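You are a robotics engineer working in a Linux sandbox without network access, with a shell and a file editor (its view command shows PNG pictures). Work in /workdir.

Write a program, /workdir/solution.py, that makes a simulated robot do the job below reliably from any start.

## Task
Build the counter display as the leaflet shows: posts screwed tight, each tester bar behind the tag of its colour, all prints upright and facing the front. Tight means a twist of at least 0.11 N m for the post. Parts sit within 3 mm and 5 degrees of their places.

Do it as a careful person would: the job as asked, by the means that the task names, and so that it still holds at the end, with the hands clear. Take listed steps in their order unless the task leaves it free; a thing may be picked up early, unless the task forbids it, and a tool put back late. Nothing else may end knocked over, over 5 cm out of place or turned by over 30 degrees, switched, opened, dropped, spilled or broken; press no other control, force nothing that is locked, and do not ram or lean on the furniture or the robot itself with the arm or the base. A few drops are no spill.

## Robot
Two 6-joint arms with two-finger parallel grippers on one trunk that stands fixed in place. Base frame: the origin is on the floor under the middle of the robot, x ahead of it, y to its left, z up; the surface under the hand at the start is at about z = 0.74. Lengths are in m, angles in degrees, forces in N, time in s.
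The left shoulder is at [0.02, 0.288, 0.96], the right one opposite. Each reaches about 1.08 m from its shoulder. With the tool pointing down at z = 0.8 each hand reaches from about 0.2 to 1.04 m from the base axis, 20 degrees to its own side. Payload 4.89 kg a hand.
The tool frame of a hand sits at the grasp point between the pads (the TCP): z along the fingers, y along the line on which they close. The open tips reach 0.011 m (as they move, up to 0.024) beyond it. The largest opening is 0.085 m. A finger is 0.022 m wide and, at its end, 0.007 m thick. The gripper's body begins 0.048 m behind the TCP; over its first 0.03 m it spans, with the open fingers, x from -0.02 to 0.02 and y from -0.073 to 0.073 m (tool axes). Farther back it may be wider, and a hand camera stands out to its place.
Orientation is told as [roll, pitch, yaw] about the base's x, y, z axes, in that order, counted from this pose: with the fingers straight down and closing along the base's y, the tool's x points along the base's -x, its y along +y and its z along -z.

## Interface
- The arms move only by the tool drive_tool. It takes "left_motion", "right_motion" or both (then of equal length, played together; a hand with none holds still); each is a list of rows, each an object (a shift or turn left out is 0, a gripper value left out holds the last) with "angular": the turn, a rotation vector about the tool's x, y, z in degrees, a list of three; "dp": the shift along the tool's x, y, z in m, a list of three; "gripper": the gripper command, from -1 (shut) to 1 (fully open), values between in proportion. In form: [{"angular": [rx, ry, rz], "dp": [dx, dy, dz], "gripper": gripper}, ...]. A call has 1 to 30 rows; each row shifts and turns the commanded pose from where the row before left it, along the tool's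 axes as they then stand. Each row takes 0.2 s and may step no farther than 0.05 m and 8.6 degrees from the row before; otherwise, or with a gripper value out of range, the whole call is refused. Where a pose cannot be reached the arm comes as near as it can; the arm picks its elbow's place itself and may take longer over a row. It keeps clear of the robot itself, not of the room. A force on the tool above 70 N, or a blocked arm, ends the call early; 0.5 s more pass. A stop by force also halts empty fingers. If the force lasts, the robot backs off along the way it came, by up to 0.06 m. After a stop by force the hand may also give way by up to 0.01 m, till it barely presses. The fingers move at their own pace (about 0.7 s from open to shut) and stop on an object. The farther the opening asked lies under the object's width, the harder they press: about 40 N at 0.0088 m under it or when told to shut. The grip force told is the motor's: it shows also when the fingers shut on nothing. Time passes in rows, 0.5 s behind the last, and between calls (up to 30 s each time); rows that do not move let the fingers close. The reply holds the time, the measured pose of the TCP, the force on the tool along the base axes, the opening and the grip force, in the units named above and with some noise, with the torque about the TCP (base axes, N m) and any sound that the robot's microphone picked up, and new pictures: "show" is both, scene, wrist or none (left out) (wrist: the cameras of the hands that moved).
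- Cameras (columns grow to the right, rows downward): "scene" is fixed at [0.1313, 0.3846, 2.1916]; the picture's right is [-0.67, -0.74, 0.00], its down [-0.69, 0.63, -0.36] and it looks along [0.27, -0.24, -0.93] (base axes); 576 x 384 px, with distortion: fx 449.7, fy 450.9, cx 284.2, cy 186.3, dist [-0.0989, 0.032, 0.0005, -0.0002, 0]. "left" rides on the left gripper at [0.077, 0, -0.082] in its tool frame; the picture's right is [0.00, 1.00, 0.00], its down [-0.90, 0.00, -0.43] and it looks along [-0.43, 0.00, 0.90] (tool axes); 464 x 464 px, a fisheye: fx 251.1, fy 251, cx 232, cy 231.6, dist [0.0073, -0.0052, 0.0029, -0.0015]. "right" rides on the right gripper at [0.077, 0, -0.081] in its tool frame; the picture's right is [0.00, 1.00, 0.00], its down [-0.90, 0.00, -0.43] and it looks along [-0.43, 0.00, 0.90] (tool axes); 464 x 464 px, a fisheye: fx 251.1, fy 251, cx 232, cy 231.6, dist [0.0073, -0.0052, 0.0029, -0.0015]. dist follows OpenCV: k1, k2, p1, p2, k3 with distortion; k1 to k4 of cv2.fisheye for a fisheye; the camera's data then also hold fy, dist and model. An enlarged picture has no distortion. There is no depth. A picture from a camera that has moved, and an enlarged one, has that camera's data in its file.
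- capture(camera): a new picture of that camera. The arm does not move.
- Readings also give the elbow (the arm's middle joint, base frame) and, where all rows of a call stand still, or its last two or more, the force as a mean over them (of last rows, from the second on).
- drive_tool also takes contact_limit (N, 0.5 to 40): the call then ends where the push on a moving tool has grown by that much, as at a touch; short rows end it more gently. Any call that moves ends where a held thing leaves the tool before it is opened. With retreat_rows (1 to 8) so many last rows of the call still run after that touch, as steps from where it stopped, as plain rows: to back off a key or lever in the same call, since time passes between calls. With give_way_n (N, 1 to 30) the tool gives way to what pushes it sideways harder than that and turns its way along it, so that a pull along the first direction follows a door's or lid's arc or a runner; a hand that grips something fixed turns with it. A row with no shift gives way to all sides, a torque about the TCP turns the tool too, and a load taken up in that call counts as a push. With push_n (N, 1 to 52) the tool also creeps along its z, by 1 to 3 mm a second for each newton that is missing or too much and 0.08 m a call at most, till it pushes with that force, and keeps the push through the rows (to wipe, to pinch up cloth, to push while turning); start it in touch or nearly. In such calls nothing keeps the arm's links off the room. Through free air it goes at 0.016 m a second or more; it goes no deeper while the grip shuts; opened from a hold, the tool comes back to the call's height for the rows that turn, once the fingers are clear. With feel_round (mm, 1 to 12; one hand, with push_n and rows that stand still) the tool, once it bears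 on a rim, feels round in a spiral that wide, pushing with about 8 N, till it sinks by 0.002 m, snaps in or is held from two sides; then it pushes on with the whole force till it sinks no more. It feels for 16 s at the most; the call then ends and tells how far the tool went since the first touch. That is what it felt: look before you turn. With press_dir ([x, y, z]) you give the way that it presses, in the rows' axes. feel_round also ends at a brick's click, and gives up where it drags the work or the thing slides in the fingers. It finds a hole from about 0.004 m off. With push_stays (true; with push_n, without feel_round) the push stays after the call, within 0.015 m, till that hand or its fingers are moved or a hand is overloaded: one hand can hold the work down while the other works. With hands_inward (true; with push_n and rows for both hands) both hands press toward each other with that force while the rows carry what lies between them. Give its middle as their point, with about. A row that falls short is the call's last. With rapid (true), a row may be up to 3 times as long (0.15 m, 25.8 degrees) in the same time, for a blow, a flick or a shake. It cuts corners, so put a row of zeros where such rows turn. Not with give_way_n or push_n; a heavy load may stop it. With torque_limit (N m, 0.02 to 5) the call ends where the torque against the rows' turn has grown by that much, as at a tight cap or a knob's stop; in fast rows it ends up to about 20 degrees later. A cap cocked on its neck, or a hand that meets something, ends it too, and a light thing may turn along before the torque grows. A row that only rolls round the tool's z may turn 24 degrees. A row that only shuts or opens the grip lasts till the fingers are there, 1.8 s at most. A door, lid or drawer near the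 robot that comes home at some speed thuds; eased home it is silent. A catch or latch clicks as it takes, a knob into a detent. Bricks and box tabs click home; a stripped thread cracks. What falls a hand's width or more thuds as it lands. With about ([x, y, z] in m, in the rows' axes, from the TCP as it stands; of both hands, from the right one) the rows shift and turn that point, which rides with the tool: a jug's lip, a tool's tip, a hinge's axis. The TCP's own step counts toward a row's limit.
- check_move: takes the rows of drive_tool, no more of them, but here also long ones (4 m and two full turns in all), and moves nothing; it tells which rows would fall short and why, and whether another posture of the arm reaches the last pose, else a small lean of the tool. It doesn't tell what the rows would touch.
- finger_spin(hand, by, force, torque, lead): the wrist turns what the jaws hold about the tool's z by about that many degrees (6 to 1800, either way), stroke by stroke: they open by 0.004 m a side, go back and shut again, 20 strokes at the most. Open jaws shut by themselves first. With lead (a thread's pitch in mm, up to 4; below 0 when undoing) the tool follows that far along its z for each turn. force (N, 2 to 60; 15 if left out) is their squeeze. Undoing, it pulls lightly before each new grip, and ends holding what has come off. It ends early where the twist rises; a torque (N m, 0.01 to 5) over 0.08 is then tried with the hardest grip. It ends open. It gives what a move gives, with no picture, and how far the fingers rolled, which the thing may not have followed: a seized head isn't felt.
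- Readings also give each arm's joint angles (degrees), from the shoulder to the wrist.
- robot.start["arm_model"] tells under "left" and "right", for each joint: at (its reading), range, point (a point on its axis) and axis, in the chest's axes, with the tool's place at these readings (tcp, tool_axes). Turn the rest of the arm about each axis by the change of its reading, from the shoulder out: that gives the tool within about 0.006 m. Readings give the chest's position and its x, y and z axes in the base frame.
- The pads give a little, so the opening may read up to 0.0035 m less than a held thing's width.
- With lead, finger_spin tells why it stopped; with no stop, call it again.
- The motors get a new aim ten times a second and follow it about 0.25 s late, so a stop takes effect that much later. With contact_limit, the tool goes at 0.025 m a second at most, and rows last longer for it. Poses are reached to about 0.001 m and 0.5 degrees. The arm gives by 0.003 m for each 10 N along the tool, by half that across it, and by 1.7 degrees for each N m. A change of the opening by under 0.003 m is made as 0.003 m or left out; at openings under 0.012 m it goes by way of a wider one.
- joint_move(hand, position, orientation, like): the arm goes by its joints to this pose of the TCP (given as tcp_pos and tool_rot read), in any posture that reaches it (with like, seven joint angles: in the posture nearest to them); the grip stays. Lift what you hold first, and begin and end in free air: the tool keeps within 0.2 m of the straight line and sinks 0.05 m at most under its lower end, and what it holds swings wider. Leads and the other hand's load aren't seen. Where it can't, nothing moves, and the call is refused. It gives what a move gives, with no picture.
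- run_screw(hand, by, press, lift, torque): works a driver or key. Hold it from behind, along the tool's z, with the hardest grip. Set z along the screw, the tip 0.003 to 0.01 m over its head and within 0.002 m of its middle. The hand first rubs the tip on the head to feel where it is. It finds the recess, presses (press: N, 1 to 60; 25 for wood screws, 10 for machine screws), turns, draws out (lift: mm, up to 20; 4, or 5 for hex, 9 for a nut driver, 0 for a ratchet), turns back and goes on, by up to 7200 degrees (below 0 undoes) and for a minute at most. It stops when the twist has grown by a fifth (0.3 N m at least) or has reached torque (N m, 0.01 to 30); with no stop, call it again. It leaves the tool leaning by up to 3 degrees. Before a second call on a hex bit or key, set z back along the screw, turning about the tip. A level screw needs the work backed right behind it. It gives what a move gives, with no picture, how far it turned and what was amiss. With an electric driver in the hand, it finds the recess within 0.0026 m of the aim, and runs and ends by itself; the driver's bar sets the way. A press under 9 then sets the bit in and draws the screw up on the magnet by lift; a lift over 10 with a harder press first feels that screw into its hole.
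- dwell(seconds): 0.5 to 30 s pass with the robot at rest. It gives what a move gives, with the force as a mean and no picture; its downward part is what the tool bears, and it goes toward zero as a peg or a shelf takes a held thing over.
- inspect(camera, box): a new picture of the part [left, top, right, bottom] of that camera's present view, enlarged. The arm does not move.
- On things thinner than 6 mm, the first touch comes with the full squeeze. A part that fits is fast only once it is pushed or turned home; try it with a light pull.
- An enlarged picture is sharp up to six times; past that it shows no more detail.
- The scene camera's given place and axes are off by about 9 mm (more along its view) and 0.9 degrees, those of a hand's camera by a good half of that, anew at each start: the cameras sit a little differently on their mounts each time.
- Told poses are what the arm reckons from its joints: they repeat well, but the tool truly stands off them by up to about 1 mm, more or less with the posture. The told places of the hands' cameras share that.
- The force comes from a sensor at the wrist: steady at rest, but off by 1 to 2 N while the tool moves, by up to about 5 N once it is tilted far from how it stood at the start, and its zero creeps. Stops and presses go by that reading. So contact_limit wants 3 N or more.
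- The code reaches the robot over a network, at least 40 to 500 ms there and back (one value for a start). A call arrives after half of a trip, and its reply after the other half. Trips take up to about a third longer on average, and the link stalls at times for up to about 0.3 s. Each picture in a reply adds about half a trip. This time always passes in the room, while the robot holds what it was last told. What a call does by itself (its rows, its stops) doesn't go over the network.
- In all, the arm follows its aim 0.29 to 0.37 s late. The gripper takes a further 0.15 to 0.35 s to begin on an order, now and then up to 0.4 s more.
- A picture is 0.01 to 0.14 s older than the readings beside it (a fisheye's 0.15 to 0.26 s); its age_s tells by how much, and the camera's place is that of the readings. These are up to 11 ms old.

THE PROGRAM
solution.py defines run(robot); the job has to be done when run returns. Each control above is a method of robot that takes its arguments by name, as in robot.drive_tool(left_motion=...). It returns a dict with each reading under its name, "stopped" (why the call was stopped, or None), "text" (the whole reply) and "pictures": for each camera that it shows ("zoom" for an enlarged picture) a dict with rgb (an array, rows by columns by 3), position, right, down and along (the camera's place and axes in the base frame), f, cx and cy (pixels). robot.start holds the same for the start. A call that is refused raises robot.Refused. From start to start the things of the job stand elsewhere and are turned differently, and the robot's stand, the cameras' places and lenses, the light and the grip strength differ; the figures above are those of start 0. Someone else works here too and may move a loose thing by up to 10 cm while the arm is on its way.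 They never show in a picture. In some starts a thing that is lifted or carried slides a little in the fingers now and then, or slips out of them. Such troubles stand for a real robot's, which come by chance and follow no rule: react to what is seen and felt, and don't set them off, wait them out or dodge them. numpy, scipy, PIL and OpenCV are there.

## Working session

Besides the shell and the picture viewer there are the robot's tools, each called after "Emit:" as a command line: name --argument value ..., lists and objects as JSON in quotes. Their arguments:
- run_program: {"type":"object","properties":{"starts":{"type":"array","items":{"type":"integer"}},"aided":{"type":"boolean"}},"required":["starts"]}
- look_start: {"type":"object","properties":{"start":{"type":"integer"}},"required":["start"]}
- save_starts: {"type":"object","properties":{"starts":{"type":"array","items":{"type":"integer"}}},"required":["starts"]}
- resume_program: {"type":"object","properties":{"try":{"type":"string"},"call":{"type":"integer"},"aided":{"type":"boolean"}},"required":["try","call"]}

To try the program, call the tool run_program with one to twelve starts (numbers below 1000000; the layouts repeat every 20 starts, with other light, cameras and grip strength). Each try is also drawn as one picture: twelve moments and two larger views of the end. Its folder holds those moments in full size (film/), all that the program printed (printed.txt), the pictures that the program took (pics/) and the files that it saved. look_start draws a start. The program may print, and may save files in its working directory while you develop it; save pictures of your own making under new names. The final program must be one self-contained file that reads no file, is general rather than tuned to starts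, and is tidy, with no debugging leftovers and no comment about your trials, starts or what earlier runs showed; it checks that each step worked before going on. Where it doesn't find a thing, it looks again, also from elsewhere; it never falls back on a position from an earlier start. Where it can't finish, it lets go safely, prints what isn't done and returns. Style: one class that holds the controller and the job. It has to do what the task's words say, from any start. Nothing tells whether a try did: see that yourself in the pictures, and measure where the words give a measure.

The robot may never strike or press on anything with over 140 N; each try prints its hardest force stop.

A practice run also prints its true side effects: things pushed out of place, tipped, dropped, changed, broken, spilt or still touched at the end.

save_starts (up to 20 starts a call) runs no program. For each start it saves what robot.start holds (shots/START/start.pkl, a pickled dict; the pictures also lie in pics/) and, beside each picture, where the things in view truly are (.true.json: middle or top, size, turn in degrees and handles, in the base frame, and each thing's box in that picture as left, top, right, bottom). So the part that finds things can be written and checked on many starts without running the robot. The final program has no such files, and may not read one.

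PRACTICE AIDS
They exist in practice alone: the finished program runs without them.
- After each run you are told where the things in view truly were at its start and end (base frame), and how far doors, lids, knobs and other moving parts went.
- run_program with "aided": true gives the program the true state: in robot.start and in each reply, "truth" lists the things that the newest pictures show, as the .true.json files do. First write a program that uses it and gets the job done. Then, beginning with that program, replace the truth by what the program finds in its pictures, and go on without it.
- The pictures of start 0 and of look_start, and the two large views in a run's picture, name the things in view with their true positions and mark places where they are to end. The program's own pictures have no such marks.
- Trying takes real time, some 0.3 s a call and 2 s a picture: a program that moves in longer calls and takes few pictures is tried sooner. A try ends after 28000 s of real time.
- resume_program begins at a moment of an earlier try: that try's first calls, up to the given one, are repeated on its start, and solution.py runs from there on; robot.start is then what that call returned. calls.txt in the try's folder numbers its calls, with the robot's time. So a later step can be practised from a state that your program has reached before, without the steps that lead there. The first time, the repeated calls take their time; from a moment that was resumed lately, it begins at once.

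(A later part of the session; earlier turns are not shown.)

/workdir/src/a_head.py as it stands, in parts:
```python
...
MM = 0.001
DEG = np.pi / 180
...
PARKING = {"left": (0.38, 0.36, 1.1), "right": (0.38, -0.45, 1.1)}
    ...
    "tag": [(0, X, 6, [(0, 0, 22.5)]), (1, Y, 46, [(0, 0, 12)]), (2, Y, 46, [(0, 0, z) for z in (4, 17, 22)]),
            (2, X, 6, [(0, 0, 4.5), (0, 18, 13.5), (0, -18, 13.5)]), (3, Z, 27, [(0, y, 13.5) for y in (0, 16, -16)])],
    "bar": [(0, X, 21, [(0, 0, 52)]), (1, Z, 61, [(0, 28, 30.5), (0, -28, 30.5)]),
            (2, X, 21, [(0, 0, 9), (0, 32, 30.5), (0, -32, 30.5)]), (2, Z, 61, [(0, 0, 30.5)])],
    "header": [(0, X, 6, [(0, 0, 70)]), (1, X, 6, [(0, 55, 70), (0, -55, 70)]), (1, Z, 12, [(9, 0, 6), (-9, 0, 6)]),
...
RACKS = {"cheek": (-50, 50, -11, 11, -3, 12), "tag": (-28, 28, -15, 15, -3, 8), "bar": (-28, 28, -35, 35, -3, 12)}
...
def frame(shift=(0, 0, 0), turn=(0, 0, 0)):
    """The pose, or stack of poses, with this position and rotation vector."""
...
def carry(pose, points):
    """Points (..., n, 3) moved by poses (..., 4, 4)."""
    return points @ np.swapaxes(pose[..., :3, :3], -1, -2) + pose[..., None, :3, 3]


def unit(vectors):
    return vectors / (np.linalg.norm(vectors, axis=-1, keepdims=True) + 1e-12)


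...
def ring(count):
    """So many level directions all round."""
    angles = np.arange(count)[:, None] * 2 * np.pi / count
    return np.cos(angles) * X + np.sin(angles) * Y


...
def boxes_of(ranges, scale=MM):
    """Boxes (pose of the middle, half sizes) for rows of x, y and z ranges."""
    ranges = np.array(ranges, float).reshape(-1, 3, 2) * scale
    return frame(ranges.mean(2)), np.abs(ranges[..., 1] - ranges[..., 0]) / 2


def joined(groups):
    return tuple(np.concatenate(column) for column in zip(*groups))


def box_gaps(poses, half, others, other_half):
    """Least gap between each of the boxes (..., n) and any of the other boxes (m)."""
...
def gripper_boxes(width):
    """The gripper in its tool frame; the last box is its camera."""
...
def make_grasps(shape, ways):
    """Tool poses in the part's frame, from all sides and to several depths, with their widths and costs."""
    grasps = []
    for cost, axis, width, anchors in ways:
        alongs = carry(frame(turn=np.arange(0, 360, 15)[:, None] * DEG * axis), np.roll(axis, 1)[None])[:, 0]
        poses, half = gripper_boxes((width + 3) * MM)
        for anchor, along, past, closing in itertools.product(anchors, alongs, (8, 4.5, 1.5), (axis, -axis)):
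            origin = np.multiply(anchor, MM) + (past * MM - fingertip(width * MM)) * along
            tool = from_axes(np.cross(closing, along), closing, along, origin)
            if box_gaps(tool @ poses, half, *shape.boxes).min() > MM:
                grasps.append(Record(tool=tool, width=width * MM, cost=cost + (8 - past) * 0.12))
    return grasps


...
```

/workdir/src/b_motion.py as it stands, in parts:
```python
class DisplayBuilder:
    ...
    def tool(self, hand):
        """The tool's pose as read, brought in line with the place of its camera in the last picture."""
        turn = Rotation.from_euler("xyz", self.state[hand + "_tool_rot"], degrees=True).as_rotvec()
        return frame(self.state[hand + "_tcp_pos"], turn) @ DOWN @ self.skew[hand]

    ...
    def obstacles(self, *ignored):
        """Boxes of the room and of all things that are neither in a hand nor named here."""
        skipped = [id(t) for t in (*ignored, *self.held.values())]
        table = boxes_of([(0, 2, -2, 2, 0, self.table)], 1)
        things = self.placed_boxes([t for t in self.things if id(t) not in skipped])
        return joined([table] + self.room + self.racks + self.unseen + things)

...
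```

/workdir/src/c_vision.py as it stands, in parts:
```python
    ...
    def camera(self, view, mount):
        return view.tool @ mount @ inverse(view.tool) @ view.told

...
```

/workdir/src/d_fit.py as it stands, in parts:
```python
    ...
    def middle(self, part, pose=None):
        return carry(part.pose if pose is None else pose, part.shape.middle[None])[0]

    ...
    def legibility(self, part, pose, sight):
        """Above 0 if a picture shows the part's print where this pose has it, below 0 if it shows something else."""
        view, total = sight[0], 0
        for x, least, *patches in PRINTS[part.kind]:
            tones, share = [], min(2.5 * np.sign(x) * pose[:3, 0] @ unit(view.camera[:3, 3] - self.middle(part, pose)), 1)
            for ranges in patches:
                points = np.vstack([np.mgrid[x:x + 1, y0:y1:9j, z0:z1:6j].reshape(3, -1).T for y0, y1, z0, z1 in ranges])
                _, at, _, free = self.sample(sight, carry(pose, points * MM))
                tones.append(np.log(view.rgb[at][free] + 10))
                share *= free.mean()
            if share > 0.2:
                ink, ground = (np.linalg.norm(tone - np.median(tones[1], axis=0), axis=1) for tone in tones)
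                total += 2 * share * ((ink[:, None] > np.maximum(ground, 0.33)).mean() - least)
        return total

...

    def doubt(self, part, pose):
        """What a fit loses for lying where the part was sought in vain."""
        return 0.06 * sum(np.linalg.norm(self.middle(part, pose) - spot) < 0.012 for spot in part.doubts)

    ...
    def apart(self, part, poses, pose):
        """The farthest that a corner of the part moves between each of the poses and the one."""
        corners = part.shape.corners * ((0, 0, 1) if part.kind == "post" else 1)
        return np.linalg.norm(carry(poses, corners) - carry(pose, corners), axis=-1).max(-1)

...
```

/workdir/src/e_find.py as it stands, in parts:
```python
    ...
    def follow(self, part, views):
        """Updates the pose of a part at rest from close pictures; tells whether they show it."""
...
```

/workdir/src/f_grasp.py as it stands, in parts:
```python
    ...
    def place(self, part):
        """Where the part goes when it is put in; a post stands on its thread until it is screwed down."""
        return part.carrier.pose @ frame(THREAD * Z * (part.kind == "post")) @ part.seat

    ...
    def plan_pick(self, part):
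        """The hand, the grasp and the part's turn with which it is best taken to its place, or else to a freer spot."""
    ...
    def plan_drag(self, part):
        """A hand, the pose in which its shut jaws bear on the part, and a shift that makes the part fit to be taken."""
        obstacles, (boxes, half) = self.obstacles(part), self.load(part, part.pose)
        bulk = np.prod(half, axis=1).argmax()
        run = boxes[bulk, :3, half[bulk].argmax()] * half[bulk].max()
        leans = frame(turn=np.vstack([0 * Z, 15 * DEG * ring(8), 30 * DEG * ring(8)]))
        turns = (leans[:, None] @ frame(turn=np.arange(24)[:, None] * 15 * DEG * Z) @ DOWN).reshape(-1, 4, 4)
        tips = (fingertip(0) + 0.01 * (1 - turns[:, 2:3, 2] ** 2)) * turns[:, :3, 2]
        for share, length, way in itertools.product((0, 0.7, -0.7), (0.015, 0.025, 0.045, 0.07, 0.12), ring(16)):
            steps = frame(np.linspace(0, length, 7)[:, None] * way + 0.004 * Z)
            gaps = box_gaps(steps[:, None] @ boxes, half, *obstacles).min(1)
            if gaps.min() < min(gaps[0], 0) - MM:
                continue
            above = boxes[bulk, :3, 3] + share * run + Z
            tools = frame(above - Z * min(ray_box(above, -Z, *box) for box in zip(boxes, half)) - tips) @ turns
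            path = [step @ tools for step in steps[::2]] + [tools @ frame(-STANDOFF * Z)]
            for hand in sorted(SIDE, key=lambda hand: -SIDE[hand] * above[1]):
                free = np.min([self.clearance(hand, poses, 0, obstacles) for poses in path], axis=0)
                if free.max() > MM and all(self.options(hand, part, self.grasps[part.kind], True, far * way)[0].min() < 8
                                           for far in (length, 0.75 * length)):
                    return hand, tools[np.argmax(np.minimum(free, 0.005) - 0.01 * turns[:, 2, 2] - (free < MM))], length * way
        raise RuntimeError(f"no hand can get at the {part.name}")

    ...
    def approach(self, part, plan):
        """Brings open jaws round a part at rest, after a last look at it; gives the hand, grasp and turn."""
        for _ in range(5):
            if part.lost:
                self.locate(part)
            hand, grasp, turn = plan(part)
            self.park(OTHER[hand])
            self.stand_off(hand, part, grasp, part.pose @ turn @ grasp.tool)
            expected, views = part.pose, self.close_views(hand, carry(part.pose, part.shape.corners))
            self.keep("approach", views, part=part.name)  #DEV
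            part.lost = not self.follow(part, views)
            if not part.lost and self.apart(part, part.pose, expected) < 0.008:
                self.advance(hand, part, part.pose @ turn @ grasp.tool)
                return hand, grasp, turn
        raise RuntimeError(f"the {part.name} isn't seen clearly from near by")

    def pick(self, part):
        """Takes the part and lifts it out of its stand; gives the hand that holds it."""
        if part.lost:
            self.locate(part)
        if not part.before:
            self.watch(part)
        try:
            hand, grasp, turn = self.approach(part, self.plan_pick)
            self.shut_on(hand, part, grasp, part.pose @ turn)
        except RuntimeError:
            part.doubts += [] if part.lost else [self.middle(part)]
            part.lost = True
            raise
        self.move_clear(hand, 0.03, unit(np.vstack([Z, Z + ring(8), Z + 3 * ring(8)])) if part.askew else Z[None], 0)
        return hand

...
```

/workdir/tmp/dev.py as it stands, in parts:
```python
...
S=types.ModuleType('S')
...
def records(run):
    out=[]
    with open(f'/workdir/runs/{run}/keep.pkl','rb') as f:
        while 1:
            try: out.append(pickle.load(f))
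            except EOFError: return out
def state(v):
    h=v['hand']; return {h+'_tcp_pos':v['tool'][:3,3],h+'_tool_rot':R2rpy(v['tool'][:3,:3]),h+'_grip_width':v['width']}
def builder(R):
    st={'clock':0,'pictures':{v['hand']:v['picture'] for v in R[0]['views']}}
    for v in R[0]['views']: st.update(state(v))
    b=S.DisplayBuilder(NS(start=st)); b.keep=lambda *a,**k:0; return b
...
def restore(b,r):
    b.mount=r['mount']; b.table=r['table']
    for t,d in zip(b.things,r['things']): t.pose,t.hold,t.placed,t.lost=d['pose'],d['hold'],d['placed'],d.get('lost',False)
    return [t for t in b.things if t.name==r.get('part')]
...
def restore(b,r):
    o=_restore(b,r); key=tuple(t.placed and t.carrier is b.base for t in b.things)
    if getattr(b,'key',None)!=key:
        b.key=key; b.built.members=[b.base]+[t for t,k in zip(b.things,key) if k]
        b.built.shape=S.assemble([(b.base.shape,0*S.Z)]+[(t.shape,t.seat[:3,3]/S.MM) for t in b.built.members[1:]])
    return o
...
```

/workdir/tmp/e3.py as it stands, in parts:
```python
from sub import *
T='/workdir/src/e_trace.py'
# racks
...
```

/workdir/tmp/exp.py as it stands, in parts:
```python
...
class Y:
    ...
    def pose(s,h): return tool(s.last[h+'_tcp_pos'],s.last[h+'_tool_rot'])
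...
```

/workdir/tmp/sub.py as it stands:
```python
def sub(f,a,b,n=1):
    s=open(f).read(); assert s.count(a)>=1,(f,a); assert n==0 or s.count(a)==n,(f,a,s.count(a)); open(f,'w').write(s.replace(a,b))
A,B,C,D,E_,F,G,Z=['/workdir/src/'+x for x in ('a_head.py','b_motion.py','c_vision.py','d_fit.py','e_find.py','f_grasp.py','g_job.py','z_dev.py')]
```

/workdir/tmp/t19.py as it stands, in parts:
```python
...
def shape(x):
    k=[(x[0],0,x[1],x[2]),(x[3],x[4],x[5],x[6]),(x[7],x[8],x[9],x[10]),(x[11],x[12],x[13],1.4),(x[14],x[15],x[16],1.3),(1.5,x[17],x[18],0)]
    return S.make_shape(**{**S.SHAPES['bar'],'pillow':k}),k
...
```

```bash
cd /workdir; cat tmp/t48.py; cat tmp/t49.py; cat tmp/t50.py
```

```text
from dev import *
def cases(run):
    """(before, again, first close views) of each trace"""
    R=records(run); out=[]
    for i,r in enumerate(R):
        if r['name']=='again':
            overs=[]
            for q in R[i+1:]:
                if q['name']!='over': break
                overs.append(q)
            out.append((R[i-1],r,overs))
    return R,out
def pic(v,n=330):
    im=v['picture']['rgb'][...,::-1]; im=np.clip(im*(200/np.percentile(im,97)),0,255).astype(np.uint8)
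    return cv2.resize(im,(n,n))[::-1,::-1].copy()
if __name__=='__main__':
    R,C=cases(sys.argv[1]); ims=[]
    for t in map(float,sys.argv[2:]):
        be,ag,ov=[c for c in C if c[1]['clock']<=t+1][-1]
        ims+=[pic(v) for v in (ov[0]['views'] if ov else ag['views']+ag['views'][:1])][:4]
    tile(ims,4)
from t48 import *
from scipy.spatial.transform import Rotation
NAMES=dict(cheek="stepped cheek", post="post", shelf="display shelf", tag="scent tag", bar="tester soap bar", header="header sign")
def prepared(run,pick=lambda name,clock:True):
    R,C=cases(run); b=builder(R); b.log=lambda *a:0; last=None
    for be,ag,ov in C:
        if not ov or not pick(ag['part'],ag['clock']): continue
        P=[p for p in restore(b,ag) if p.lost and not p.placed]
        if not P: continue
        p=P[0]; p.doubts=[]
        p.before=NS(pose=be['pose'],area=be['area'],views=views(b,be)); A=views(b,ag)
        cells,space=b.new_space(p,A); L=b.lumps(p,cells,space)
        known=[b.middle(q) for q in b.things if q.kind==p.kind and q is not p and q.pose is not None]
        T=[t for q in [ag]+ov for t in q['truth'] if t['name']==NAMES[p.kind] and min([np.linalg.norm(t['centre']-k) for k in known]+[9])>.012]
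        if not T or not L: continue
        t=min(T,key=lambda t:np.linalg.norm(t['centre']-b.middle(p)))
        lump=min(L,key=lambda l:np.linalg.norm(l-t['centre'],axis=1).min()-1e-7*len(l))
        o=min(ov,key=lambda o:np.linalg.norm(o['area'].reshape(2,2).mean(1)-t['centre'][:2]))
        if np.linalg.norm(o['area'].reshape(2,2).mean(1)-t['centre'][:2])>.08: continue
        if last is not None and last[0]==p.name and np.linalg.norm(last[1]-t['centre'])<.002: continue
        last=p.name,np.array(t['centre'])
        yield b,p,views(b,o),cells,space,lump,t,ag['clock']
if __name__=='__main__':
    ims=[]
    for run in sys.argv[2:]:
        for b,p,V,cells,space,lump,t,clock in prepared(run,lambda n,c:sys.argv[1] in n):
            t0=time.time(); pose,s=b.fit_lump(p,V,cells[0,0,0],space,lump)
            pr=np.array([sum(b.legibility(p,q,x) for x in b.sights(V,p)) for q in b.flips(p,pose)],float) if p.kind in S.PRINTS else ''
            print(run[-3:],int(clock),p.name,'%.2f'%s,((b.middle(p,pose)-t['centre'])*1e3).round(1),'tilt',t['tilt'],'%.0fs'%(time.time()-t0),pr,flush=True)
            ims+=[cv2.resize(draw(b,v,[(p,pose)],2),(400,400),interpolation=cv2.INTER_AREA) for v in V[:1]]
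    tile(ims[:12],4)
from t49 import *
ims=[];out=[]
for b,p,V,cells,space,lump,t,clock in prepared('029_start113',lambda n,c:'bar' in n and c<4100):
    pose,s=b.fit_lump(p,V,cells[0,0,0],space,lump); print(s,((b.middle(p,pose)-t['centre'])*1e3).round(1),t)
    for v in V[:3]:
        im=draw(b,v,[(p,pose)],2); c=S.project(v,np.array(t['centre'])[None])[0][0]; c=np.clip((im.shape[0]-2*c).astype(int),200,im.shape[0]-200)
        ims.append(im[c[1]-200:c[1]+200,c[0]-200:c[0]+200])
    if len(ims)>=9: break
tile(ims,3)
```

```bash
cd /workdir; ls runs/029_start112 runs/029_start112/film; cd tmp; python t48.py 029_start112 2048 2660
```

```text
runs/029_start112:
calls.txt
film
film.png
keep.pkl
log.txt
pics
printed.txt
solution.py

runs/029_start112/film:
00_0s.png
01_92s.png
02_216s.png
03_466s.png
04_937s.png
05_1342s.png
06_1908s.png
07_2395s.png
08_3327s.png
09_4556s.png
10_5057s.png
11_5791s.png
```

View /workdir/tmp/a.png

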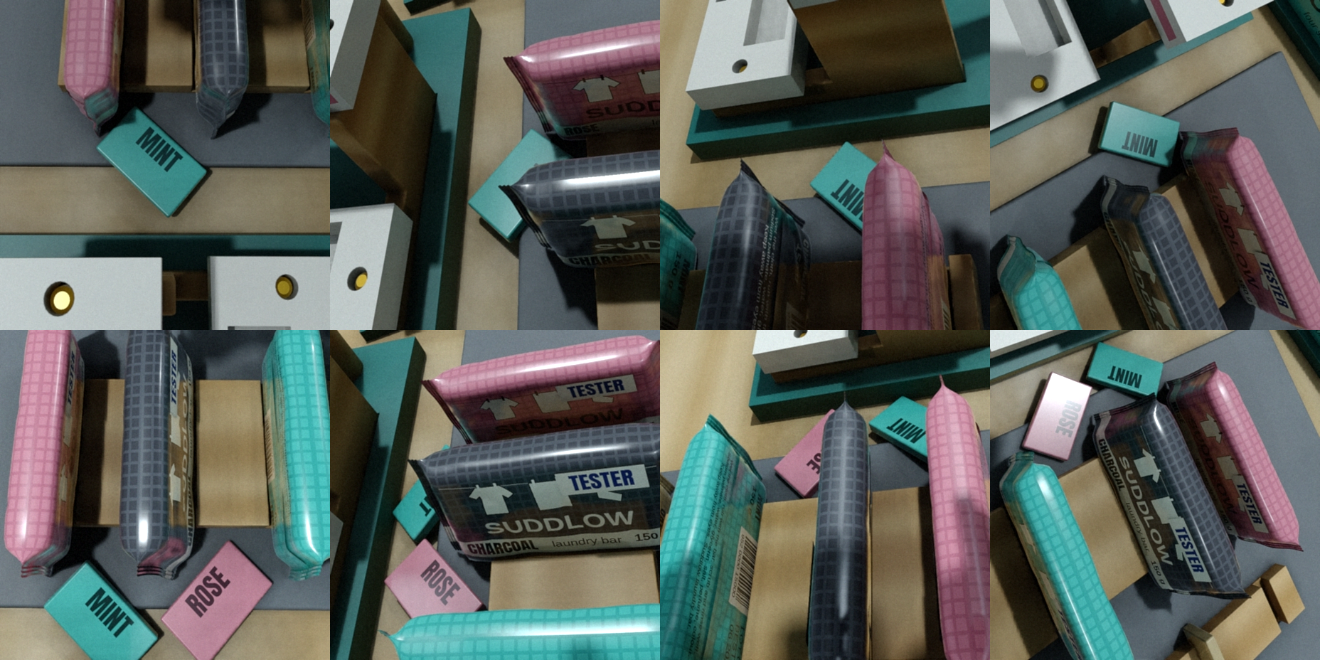

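```bash
cd /workdir; rm -rf tmp/src_029; cp -r src tmp/src_029; cd tmp; cat > e1.py <<'EOF'
from sub import *
TR='/workdir/src/e_trace.py'
sub(F,"""            part.lost = not self.follow(part, views)
            if not part.lost and self.apart(part, part.pose, expected) < 0.008:
""","""            if not self.follow(part, views):
                self.miss(part)
            elif self.apart(part, part.pose, expected) < 0.008:
""")
sub(F,"""        except RuntimeError:
            part.doubts += [] if part.lost else [self.middle(part)]
            part.lost = True
            raise
""","""        except RuntimeError:
            self.miss(part)
            raise
""")
sub(D,'''    def doubt(self, part, pose):''','''    def miss(self, part):
        """Notes that the part wasn't to be had where it was thought to be."""
        part.doubts += [] if part.lost else [self.middle(part)]
        part.lost = True

    def doubt(self, part, pose):''')
sub(A,"""    for cost, axis, width, anchors in ways:
        alongs = carry(frame(turn=np.arange(0, 360, 15)[:, None] * DEG * axis), np.roll(axis, 1)[None])[:, 0]
""","""    for cost, axis, width, anchors in ways:
        alongs = frame(turn=np.arange(0, 360, 15)[:, None] * DEG * axis)[:, :3, :3] @ (Y if axis[0] else X)
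""")
sub(A,"""(3, Z, 27, [(0, y, 13.5) for y in (0, 16, -16)])],""","""(3, Z, 27, [(0, y, 13.5) for y in (0, 16, -16)])]
    + [(5, np.cos(a) * Y + np.sin(a) * Z, 46 * np.cos(a) + 27 * abs(np.sin(a)), [(0, 0, 13.5)])
       for a in np.array([15, -15, 30, -30, 45, -45]) * DEG],""")
sub(D,"""min(2.5 * np.sign(x) * pose[:3, 0] @ unit(view.camera[:3, 3] - self.middle(part, pose)), 1)""","""min(3 * np.sign(x) * pose[:3, 0] @ unit(view.camera[:3, 3] - self.middle(part, pose)) - 0.9, 1)""")
EOF
python e1.py; cat > t52.py <<'EOF'
from dev import *
def prepare(run):
    global R,b
    R=records(run); b=builder(R); b.log=lambda *a: print(*a); return R,b
def setup(name,mid,rv,k=0):
    r=[r for r in R if r['name']=='approach'][0]; restore(b,r)
    racked=[(p.pose,*S.boxes_of([S.RACKS[p.kind]])) for p in b.things if p.kind in S.RACKS]; b.racks=[(p@x,h) for p,x,h in racked]
    r=[r for r in R if r['name']=='again' and r['part']==name][k]
    p=[p for p in restore(b,r) if not p.placed][0]
    o=S.frame(b.base.pose[:3,3]); b.wall=o[1,3]+.62; ko=S.boxes_of(S.KEEP_OUT); b.room[1:]=[(o@ko[0],ko[1])]
    for h in S.SIDE: b.state.update(state(dict(hand=h,tool=S.frame(S.PARKING[h])@S.DOWN,width=.085))); b.skew[h]=np.eye(4)
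    p.pose=S.frame(np.array(mid)/1000,np.radians(rv))@S.frame(-p.shape.middle); p.lost=False
    return p
def attempt(p):
    b.drag=lambda p:0
    t=time.time()
    try: b.plan_pick(p); print('%.1fs'%(time.time()-t)); return
    except RuntimeError as e: print(e)
    print('%.1fs'%(time.time()-t)); t=time.time()
    try: h,tool,sh=b.plan_drag(p); print('drag',h,tool[:3,2],tool[:3,1],tool[:3,3],sh*1000)
    except RuntimeError as e: print(e)
    print('%.1fs'%(time.time()-t))
if __name__=='__main__':
    prepare('029_start112'); print(b.base.pose)
    for a in [('mint tag',(735.8,-207.4,751.8),(100.6,45.6,-97.2)),('rose tag',(684.6,-208.4,751.1),(37,88.8,-32.8)),('rose tag',(681,-228.4,772.1),(43.6,-98.9,-99.1)),('rose tag',(685.7,-222.8,771.5),(77.8,42.6,14.2))]:
        p=setup(*a); print(p.name,len(b.grasps[p.kind]),b.base.pose[:3,3],b.table); attempt(p)
EOF
python t52.py
```

```text
None
mint tag 2448 [ 0.74 -0.02  0.74] 0.7407769738428389
  plan mint tag right cost 15.0  width 0.05333716857408418 along [1. 0. 0.] [-19.   0.  14.]
1.9s
rose tag 2448 [ 0.74 -0.02  0.74] 0.7407769738428389
no hand could take the rose tag where it lay
1.7s
drag right [ 0.35 -0.35 -0.87] [-0.93 -0.07 -0.35] [ 0.68 -0.2   0.78] [-13.86   5.74   0.  ]
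2.4s
rose tag 2448 [ 0.74 -0.02  0.74] 0.7407769738428389
no hand could take the rose tag where it lay
1.0s
drag right [ 0.35 -0.35 -0.87] [ 0.07  0.93 -0.35] [ 0.67 -0.22  0.82] [10.61 10.61  0.  ]
0.7s
rose tag 2448 [ 0.74 -0.02  0.74] 0.7407769738428389
no hand could take the rose tag where it lay
1.3s
drag right [ 0.35 -0.35 -0.87] [-0.41  0.77 -0.48] [ 0.68 -0.21  0.8 ] [-5.74 13.86  0.  ]
3.9s
```

```bash
cd /workdir/tmp; cat > t53.py <<'EOF'
import t52; from t52 import *
R,b=prepare(sys.argv[1]); name=sys.argv[2]; N=int(sys.argv[3]); b.log=lambda *a:0; b.drag=lambda p:0
p=setup(name,(0,0,0),(0,0,0)); rng=np.random.default_rng(1); home=[r for r in R if r['name']=='before' and r['part']==name][0]['pose']
for q in b.things:
    if q is not p and getattr(q,'pose',None) is not None and not q.placed and q.pose[2,2]<.9 and q.kind!='header': q.lost=True
a,c=home[:3,3],b.place(p)[:3,3]; res=[]; obs=b.obstacles(p)
while len(res)<N:
    u=rng.random()**1.5; m=a+u*(c-a)+rng.normal(size=3)*.035
    pose=S.frame(turn=rng.random()*7*S.Z)@S.frame(turn=S.Y*np.pi/2*rng.choice([-1,1]))@S.frame(-p.shape.middle)
    pose[:3,3]+=m; pose[2,3]+=b.table+.006-S.carry(pose,p.shape.corners)[:,2].min()
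    if S.box_gaps((pose@p.shape.boxes[0])[None],p.shape.boxes[1],*obs).min()<0: continue
    p.pose=pose; p.tried=[]; t=time.time()
    try: h,g,_=b.plan_pick(p); k='pick %.0f'%(g.width*1e3)
    except RuntimeError:
        try: sh=b.plan_drag(p)[2]; k='drag %.0f'%(np.linalg.norm(sh)*1e3)
        except RuntimeError: k='NONE'
    res.append(k)
    if k[0]!='p': print(k,((b.middle(p)-b.base.pose[:3,3])*1e3).round(),np.degrees(np.arctan2(pose[1,1],pose[0,1])).round(),'%.0fs'%(time.time()-t),flush=True)
import collections; print(collections.Counter(res))
EOF
(python t53.py 029_start112 "mint tag" 60 > o1.txt 2>&1 &  python t53.py 029_start112 "mint bar" 40 > o2.txt 2>&1; wait); cat o1.txt o2.txt
```

```text
NONE [ -14. -183.    7.] 120.0 5s
drag 15 [  47. -314.    7.] 84.0 3s
NONE [ -19. -191.    7.] -71.0 12s
NONE [ -29. -185.    7.] 137.0 12s
drag 15 [  55. -324.    7.] 109.0 3s
NONE [ -14. -318.    7.] -4.0 2s
NONE [ -10. -184.    7.] -168.0 23s
NONE [  -9. -181.    7.] -140.0 14s
drag 15 [ -34. -182.    7.] -32.0 3s
drag 25 [  50. -188.    7.] 55.0 5s
drag 120 [ -10. -179.    7.] 18.0 8s
drag 120 [  -7. -178.    7.] -19.0 19s
drag 15 [  54. -313.    7.] -68.0 3s
Counter({'pick 46': 33, 'pick 27': 9, 'NONE': 6, 'drag 15': 4, 'pick 53': 4, 'drag 120': 2, 'drag 25': 1, 'pick 52': 1})
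Counter({'pick 61': 40})
```

```bash
cd /workdir/tmp; python - <<'EOF'
from sub import *
sub(A,"(8, 4.5, 1.5), (axis, -axis)","(8, 4.5, 1.5, 0), (axis, -axis)")
EOF
(python t53.py 029_start112 "mint tag" 60 > o1.txt 2>&1 &  python t53.py 029_start113 "oat tag" 60 > o2.txt 2>&1; wait); cat o1.txt o2.txt
```

```text
NONE [ -14. -183.    7.] 120.0 7s
drag 15 [  47. -314.    7.] 84.0 4s
NONE [ -19. -191.    7.] -71.0 15s
NONE [ -29. -185.    7.] 137.0 8s
drag 15 [  55. -324.    7.] 109.0 3s
drag 15 [ -10. -184.    7.] -168.0 25s
NONE [  -9. -181.    7.] -140.0 18s
drag 15 [ -34. -182.    7.] -32.0 5s
drag 15 [  50. -188.    7.] 55.0 4s
drag 120 [ -10. -179.    7.] 18.0 16s
drag 15 [  -7. -178.    7.] -19.0 6s
Counter({'pick 46': 38, 'pick 27': 6, 'drag 15': 6, 'NONE': 4, 'pick 53': 4, 'drag 120': 1, 'pick 52': 1})
drag 15 [ -46. -181.   11.] 26.0 5s
NONE [  -3. -184.   11.] -79.0 13s
NONE [ -12. -322.   11.] -177.0 6s
NONE [  -7. -182.   11.] -135.0 16s
NONE [ -17. -191.   11.] 114.0 3s
drag 15 [ -63. -187.   11.] 75.0 5s
NONE [ -14. -182.   11.] 138.0 16s
NONE [ -54. -188.   11.] -118.0 20s
NONE [ -10. -319.   11.] -11.0 2s
NONE [  -9. -193.   11.] 44.0 9s
drag 15 [ -43. -181.   11.] 10.0 4s
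NONE [  -4. -183.   11.] 133.0 18s
drag 15 [  54. -192.   11.] -56.0 6s
NONE [ -68. -322.   11.] -8.0 2s
NONE [  -3. -187.   11.] -100.0 10s
drag 15 [  66. -329.   11.] -98.0 3s
Counter({'pick 46': 28, 'NONE': 11, 'pick 27': 7, 'drag 15': 5, 'pick 51': 4, 'pick 52': 4, 'pick 53': 1})
```

```bash
cd /workdir/tmp; cat > t54.py <<'EOF'
import t52; from t52 import *
R,b=prepare(sys.argv[1]); name=sys.argv[2]; b.log=lambda *a:0; b.drag=lambda p:0
p=setup(name,(0,0,0),(0,0,0)); o=b.base.pose[:3,3]
for q in b.things:
    if q.pose is not None and not q.lost: print(q.name,((b.middle(q)-o)*1e3).round(),q.placed)
print([((r[0][0,:3,3]-o)*1e3).round() for r in b.racks])
def why(m,yaw):
    pose=S.frame(turn=np.radians(yaw-90)*S.Z)@S.frame(turn=S.Y*np.pi/2)@S.frame(-p.shape.middle); pose[:3,3]+=o+np.array(m)/1e3; p.pose=pose
    G=b.grasps['tag']; floor=S.carry(pose,p.shape.corners)[:,2].min()
    obs=S.joined([b.obstacles(p),S.boxes_of([(0,2,-2,2,0,floor)],1)]); out=[]
    for g in G:
        tool=pose@g.tool
        if tool[2,2]>-.8: continue
        poses,half=S.gripper_boxes(g.width+.008)
        gaps=S.box_gaps((tool@poses)[None],half,*obs)[0]; out.append((gaps.min(),g.width,tool[:3,2].round(2),tool[:3,1].round(2),(gaps*1e3).round()))
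    out.sort(key=lambda e:-e[0]); print(m,yaw)
    for e in out[:3]: print('  %.1f %.0f'%(e[0]*1e3,e[1]*1e3),*e[2:])
for a in [((-14,-183,7),120),((-19,-191,7),-71),((-9,-181,7),-140),((-29,-185,7),137)]: why(*a)
EOF
python t54.py 029_start112 "mint tag"
```

```text
base [ 0.  0. 15.] False
cheek [-22. 136.  56.] True
cheek [ -22. -136.   57.] True
post [ 82. 111. 120.] True
post [  83. -109.  121.] True
shelf [-58.   0.  43.] True
shelf [ 14.   1. 103.] True
mint tag [-742.   21. -742.] False
rose tag [ -94. -355.   21.] False
charcoal tag [-150. -355.   22.] False
oat tag [ -38. -356.   22.] False
mint bar [ -94. -254.   40.] False
rose bar [  19. -254.   40.] False
charcoal bar [ -38. -254.   40.] False
oat bar [-149. -254.   39.] False
header [ 167. -220.   43.] False
[array([-21., 208.,  12.]), array([-22., 254.,  13.]), array([  18., -356.,   11.]), array([ -94., -355.,   10.]), array([-150., -355.,   11.]), array([ -38., -356.,   11.]), array([ -94., -254.,   14.]), array([  19., -255.,   14.]), array([ -38., -254.,   14.]), array([-149., -254.,   13.])]
(-14, -183, 7) 120
  -6.6 52 [ 0.  0. -1.] [-0.97  0.26 -0.  ] [ 0. -1.  6. -6.  8. -6.  6. -7.  6.  6.  1.  5. -6. 30.]
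  -6.6 52 [ 0.  0. -1.] [-0.97  0.26 -0.  ] [ 3. -2.  6. -6.  8. -6.  7. -7.  9.  9.  4.  8. -3. 30.]
  -6.6 52 [ 0.  0. -1.] [ 0.97 -0.26  0.  ] [-2.  3. -6.  6. -6.  8. -7.  7.  9.  9.  4.  8. 30. -6.]
(-19, -191, 7) -71
  -5.4 27 [-0.08  0.24 -0.97] [-0.95 -0.33  0.  ] [-4. -4. -3.  1. -3.  8. -5.  2. -3. -2. -4. 17.  8.  7.]
  -5.4 27 [-0.08  0.24 -0.97] [ 0.95  0.33 -0.  ] [-4. -4.  1. -3.  8. -3.  2. -5. -2. -3. -4. 17. 22.  7.]
  -5.5 27 [-0.08  0.24 -0.97] [-0.95 -0.33  0.  ] [ 1.  1. -4.  2. -4.  7. -5.  2.  2.  2.  1. 22. 12. 11.]
(-9, -181, 7) -140
  -1.1 52 [-0.  0. -1.] [-1.    0.09  0.  ] [ 5.  3.  8.  3.  5.  2.  5.  2. 10. 10.  5. 10. -1. 30.]
  -1.4 53 [-0.  0. -1.] [-0.98 -0.17  0.  ] [-0.  5. -0.  7.  1.  8.  1.  7. 10.  7.  5. 10. -1. 30.]
  -2.6 52 [-0.  0. -1.] [-1.    0.09  0.  ] [ 3.  3.  8.  3.  5.  2.  5.  2.  9.  9.  4.  8. -3. 30.]
(-29, -185, 7) 137
  -1.6 52 [ 0.  0. -1.] [-1.   -0.03 -0.  ] [ 0.  0.  6.  4.  3. -0. -2. -1.  5.  6.  1.  6. -1. 30.]
  -1.6 52 [ 0.  0. -1.] [-1.   -0.03 -0.  ] [ 3.  3.  9.  4.  3. -0. -2. -1.  8.  9.  4.  9. -1. 30.]
  -1.6 52 [ 0.  0. -1.] [-1.   -0.03 -0.  ] [ 5.  5. 11.  4.  3. -0. -2. -1. 10. 10.  5. 10. -1. 30.]
```

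```bash
cd /workdir/tmp; python - <<'EOF'
from sub import *
sub(F,"""        for share, length, way in itertools.product((0, 0.7, -0.7), (0.015, 0.025, 0.045, 0.07, 0.12), ring(16)):""",
"""        lengths = (0.015, 0.025, 0.045, 0.07, 0.12)
        for graze, share, length, way in itertools.product((MM, 9 * MM), (0, 0.7, -0.7), lengths, ring(16)):""")
sub(F,"min(gaps[0], 0) - MM:\n                continue","min(gaps[0], 0) - graze:\n                continue")
EOF
(python t53.py 029_start112 "mint tag" 60 > o1.txt 2>&1 &  python t53.py 029_start113 "oat tag" 60 > o2.txt 2>&1; wait); cat o1.txt o2.txt
```

```text
Still running in the background as job /tmp/bash_jobs.1000/da2bc81d6cd1 (pid 8155).
```

```bash
cd /workdir/tmp; sleep 120; cat o1.txt o2.txt
```

```text
drag 120 [ -14. -183.    7.] 120.0 94s
drag 15 [  47. -314.    7.] 84.0 4s
NONE [ -19. -191.    7.] -71.0 151s
drag 120 [ -29. -185.    7.] 137.0 49s
drag 15 [  55. -324.    7.] 109.0 4s
drag 15 [ -10. -184.    7.] -168.0 24s
drag 70 [  -9. -181.    7.] -140.0 123s
drag 15 [ -34. -182.    7.] -32.0 5s
drag 15 [  50. -188.    7.] 55.0 6s
drag 120 [ -10. -179.    7.] 18.0 15s
drag 15 [  -7. -178.    7.] -19.0 5s
Counter({'pick 46': 38, 'pick 27': 6, 'drag 15': 6, 'pick 53': 4, 'drag 120': 3, 'NONE': 1, 'drag 70': 1, 'pick 52': 1})
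drag 15 [ -46. -181.   11.] 26.0 5s
drag 120 [  -3. -184.   11.] -79.0 161s
drag 15 [ -12. -322.   11.] -177.0 6s
drag 15 [  -7. -182.   11.] -135.0 112s
drag 45 [ -17. -191.   11.] 114.0 81s
drag 15 [ -63. -187.   11.] 75.0 4s
drag 25 [ -14. -182.   11.] 138.0 49s
drag 70 [ -54. -188.   11.] -118.0 71s
drag 15 [ -10. -319.   11.] -11.0 4s
NONE [  -9. -193.   11.] 44.0 104s
drag 15 [ -43. -181.   11.] 10.0 4s
```

```bash
cd /workdir; sed -n 70,110p runs/029_start112/log.txt | cut -c1-170; echo; grep -n "DROP\|TROUBLE\|GIVEN\|==" runs/029_start113/log.txt | cut -c1-120
```

```text
 648 == post
 672  plan post right cost 0.5 width 0.022 along [0.26 0. -0.97] [-4. 0. 178.]
 684  follow post 0.59 [1. 0.5 0.4] [0. 0. 0.1] | err [0. 0.1 1.4] y90.0 t0
 691  shut right 0.0221 44.9 [-1.2, 0.3, 1.2]
 702  DROP post [824.4 91. 921.6] [0. -0.1 29.9]
 706  TROUBLE dropped on purpose
 731  unmoved 347 0.83
 763  trace post 0.60 7049 [714.5 70.2 769.1] [-29.4 -87.5 35.9] | err [0.5 -0.8 0.1] y95.0 t90
 763  plan post right cost 5.3 width 0.022 along [-0.97 0. -0.26] [22. 0. 168.]
 805  follow post 0.64 [-0.7 -0.6 1.9] [-0. 0.3 -0.2] | err [-0.2 -1.4 2.1] y95.0 t90
 812  shut right 0.0221 44.3 [-1.1, 0.4, 2.1]
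 824  hold post 0.57 [2.9 2.5 2.4] [0.3 -0.1 -0.1] | err [0.1 0.4 1.8] y-106.0 t0
 824  follow base 0.18 [-2.1 -1.3 1.1] [-0.2 0.1 0.] | err [-1.6 -1.7 1.5] y-90.0 t0
 852  search base 0.60 [743.2 -20.6 755.] [0.1 0.1 -0.2]
 878  hold post 0.54 [-0. 0.3 -0.5] [0.7 -0.4 -0.] | err [-0.3 -0. 0.9] y-107.0 t1
 878  follow base 0.18 [-1.6 -0.2 1.4] [-0.1 0.1 0.1] | err [-1.4 -0.8 0.3] y-90.0 t0
 906  search base 0.59 [743.3 -20.8 754.9] [-0. 0.1 -0.2]
 932  hold post 0.54 [1. 0.8 0.3] [0.5 -0.3 0.] | err [0.6 0.4 1.3] y-107.0 t1
 932  follow base 0.16 [-0.8 0.6 1.2] [0.1 0.1 0.4] | err [-0.5 -0.3 0.1] y-90.0 t0
 962  search base 0.61 [743.1 -20.9 754.9] [-0. 0.1 -0.3]
 990  hold post 0.55 [0.5 0.9 -0.] [0.7 -0.4 0.] | err [-0.2 -0.4 1.8] y-107.0 t1
 990  follow base 0.22 [-1.3 0.4 1.3] [0.1 0.1 0.2] | err [-1.2 -0.5 0.2] y-90.0 t0
1019  search base 0.60 [743. -20.8 755.] [0. 0. -0.2]
1048  hold post 0.56 [-0. 1. 0.2] [0.4 -0.3 -0.1] | err [-0.4 -0. 1.3] y-107.0 t1
1048  follow base 0.23 [-1.2 1.2 0.8] [0.1 0.1 0.1] | err [-1.2 0.4 -0.2] y-90.0 t0
1077  search base 0.59 [743.1 -20.8 754.8] [-0. 0.1 -0.3]
1106  hold post 0.57 [0.6 0.3 -0.6] [1.3 -0.7 -0.] | err [-0.6 -1.2 1.3] y-107.0 t2
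1106  follow base 0.23 [-2.1 0.2 2.] [-0. 0.1 -0.1] | err [-1.9 -0.6 0.7] y-90.0 t0
1134  search base 0.59 [743.1 -20.9 754.9] [-0. 0.1 -0.2]
1156  TROUBLE the post can't be lined up with its place
1165  hold post 0.58 [2.5 0.2 0.5] [0. -0.6 0.1] | err [0.7 -0.3 2.] y-167.0 t1
1165  follow base 0.47 [-0.3 1.3 0.9] [0.1 0.1 -0.1] | err [-0.2 0.4 -0.2] y-90.0 t0
1174  peck [0. 0.] [-0.1 -0.3 1.1] [-1.4, 0.8, 4.0]
1182  follow base 0.61 [-0.6 -0.6 -0.1] [0.1 -0.1 0.2] | err [-0.8 -0.2 -0.3] y-90.0 t0
1182  seated post 0.58 0.34 [0.7 0.2 6.5] [-0.1 0.3 -0.] | err [0.6 -0.6 0.8] y-167.0 t0
1198  follow post 0.57 [-0.2 -0.3 -1.5] [-0.1 -0.1 0.1] | err [1.6 -0.5 -0.9] y-167.0 t0
1270  spin 1060.0 None [0.824 0.0907 0.9373]
1325  spin 371.0 the twist at the wrist rose to the torque asked for [0.825 0.0905 0.9362]
1334  follow base 0.62 [-0.3 -0.2 0.3] [0.1 -0.1 0.4] | err [-0.5 0.3 0.1] y-90.0 t0
1334  seated post 0.60 0.49 [-4.9 0.5 4.] [-0.1 -1.7 0.1] | err [0.5 -0.9 0.3] y-164.0 t0
1334 == post

21: 209 == cheek
25: 286  DROP cheek [670.4 115.6 843.4] [0. -0.2 0.1]
26: 289  TROUBLE dropped on purpose
74: 538  TROUBLE the cheek doesn't go into its seat
109: 668 == cheek
113: 716  DROP cheek [637.6 266.9 861.4] [0.2 0.1 -6.1]
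114: 719  TROUBLE dropped on purpose
126: 794 == post
131: 844  TROUBLE the post has left the fingers
148:1062 == post
152:1108  DROP post [557.7 -442.3 942.1] [-0.3 -0.1 -152.3]
153:1112  TROUBLE dropped on purpose
168:1314 == shelf
172:1362  DROP shelf [567.2 238.2 880.3] [0.2 -0. 59.8]
173:1365  TROUBLE dropped on purpose
190:1504 == shelf
194:1547  DROP shelf [645.4 248.6 876.1] [-5.4 2.4 -51.]
195:1551  TROUBLE dropped on purpose
202:1648  TROUBLE the shelf has left the fingers
215:1781 == mint tag
219:1843  DROP mint tag [614.1 41.9 852.9] [0.2 0.1 0.3]
220:1846  TROUBLE dropped on purpose
236:2004 == rose tag
240:2050  DROP rose tag [596.5 -375.3 856.2] [0.1 0.2 0.4]
241:2053  TROUBLE dropped on purpose
257:2200 == charcoal tag
261:2255  DROP charcoal tag [599.8 -210.2 878.5] [0.1 0.1 0.6]
262:2259  TROUBLE dropped on purpose
270:2351  TROUBLE the left hand met something on its way to the charcoal tag
287:2507  TROUBLE the charcoal tag doesn't sit in its place
322:2692 == oat tag
326:2735  DROP oat tag [687.6 -86.5 915.9] [0. 0.2 -0.2]
327:2738  TROUBLE dropped on purpose
335:2885  TROUBLE nowhere
343:3036  TROUBLE nowhere
344:3036  GIVEN UP oat tag
358:3116 == mint bar
362:3161  DROP mint bar [603.1 -244.7 876.6] [-0.4 0.3 0.]
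363:3165  TROUBLE dropped on purpose
372:3351  TROUBLE the jaws didn't close on the mint bar
379:3439  TROUBLE the jaws didn't close on the mint bar
384:3524  TROUBLE no hand could take the mint bar where it lay
392:3607  TROUBLE the right hand met something on its way to the mint bar
400:3708  TROUBLE the mint bar can't be passed to the left hand
401:3708  GIVEN UP mint bar
402:3717 == rose bar
411:3792  DROP rose bar [669.3 -172. 918.4] [-0.1 0.1 -0.3]
412:3796  TROUBLE dropped on purpose
425:3953  TROUBLE the rose bar has left the fingers
433:4038  TROUBLE the rose bar has left the fingers
472:4372 == charcoal bar
487:4524  TROUBLE the charcoal bar isn't seen clearly from near by
503:4681  TROUBLE the charcoal bar isn't seen clearly from near by
519:4837  TROUBLE the charcoal bar isn't seen clearly from near by
520:4837  GIVEN UP charcoal bar
521:4844 == oat bar
527:4891  DROP oat bar [718.9 -84.7 944.] [-0.1 -0.1 0.3]
528:4895  TROUBLE dropped on purpose
545:5024  TROUBLE the oat bar doesn't sit in its place
560:5154 == header
566:5211  DROP header [836. -269.7 1017.5] [-5.3 -1.6 74.6]
567:5214  TROUBLE dropped on purpose
```

```bash
cd /workdir/tmp; cat > t55.py <<'EOF'
from dev import *
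for run in ['029_start112','029_start113','028_start101','028_start106']:
    R=records(run); base=[r for r in R if r['name']=='approach'][0]['things'][0]['pose'][:3,3]; seen=set()
    for r in R:
        for t in r['truth']:
            if t['name']=='scent tag':
                d=(np.array(t['centre'])-base)*1e3
                if abs(d[0])<110 and abs(d[1])<160 and d[2]<45:
                    k=tuple((d/4).round())
                    if k not in seen: seen.add(k); print(run,r['name'],round(r['clock']),d.round(),t['yaw'],t['tilt'])
EOF
python t55.py; sed -n 322,345p ../runs/029_start113/log.txt | cut -c1-170
```

```text
029_start112 before 2893 [ 72. -87.  20.] -158.0 90
029_start113 before 2759 [11.  1. 19.] -104.0 90
029_start113 before 3628 [12.  3. 19.] -104.0 90
2692 == oat tag
2711  plan oat tag right cost 0.3 width 0.006 along [0. -0. -1.] [0. 0. 39.]
2719  follow oat tag 0.81 [-1. 1.6 1.5] [0.8 0.2 -0.1] | err [-0.8 0.7 2.7] y-90.0 t0
2726  shut right 0.0059 18.8 [-1.3, 0.2, 0.5]
2735  DROP oat tag [687.6 -86.5 915.9] [0. 0.2 -0.2]
2738  TROUBLE dropped on purpose
2759  unmoved 353 0.67
2778  search oat tag 0.18 [583.1 -148.3 766.8] [0. 0. -179.1]
2778  search oat tag 0.38 [741.6 -191.5 742.8] [69.1 69.4 -69.1]
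2819  closer oat tag 0.40 [726. -192.1 744.1] [69. -69.5 69.]
2843  search oat tag 0.18 [586.1 81.1 763.8] [-0. 0. 3.1]
2843  search oat tag 0.38 [723.4 -192.4 752.2] [-69.5 69.2 69.5]
2885  closer oat tag 0.31 [689.5 -190.3 741.5] [-69.5 -69.1 -69.6]
2885  TROUBLE nowhere
2911  unmoved 359 0.68
2931  search oat tag 0.19 [583.1 -148.7 767.] [-0.1 -0.3 -179.7]
2931  search oat tag 0.39 [729.7 -191.5 743.3] [69.8 -69. 69.8]
2968  closer oat tag 0.36 [731.4 -191.9 744.6] [-69.3 69.5 68.9]
2994  search oat tag 0.18 [729.9 -184.8 763.3] [-0. -0. -80.7]
2994  search oat tag 0.40 [717. -192.6 752.1] [-69.6 69.1 69.6]
3036  closer oat tag 0.30 [730.9 -190. 741.] [-69.3 69.3 69.1]
3036  TROUBLE nowhere
3036  GIVEN UP oat tag
3059  follow base 0.56 [-0.8 -0.3 -1.8] [-0.3 -0. -0.1] | err [-1. -0.2 -2.] y-90.0 t0
```

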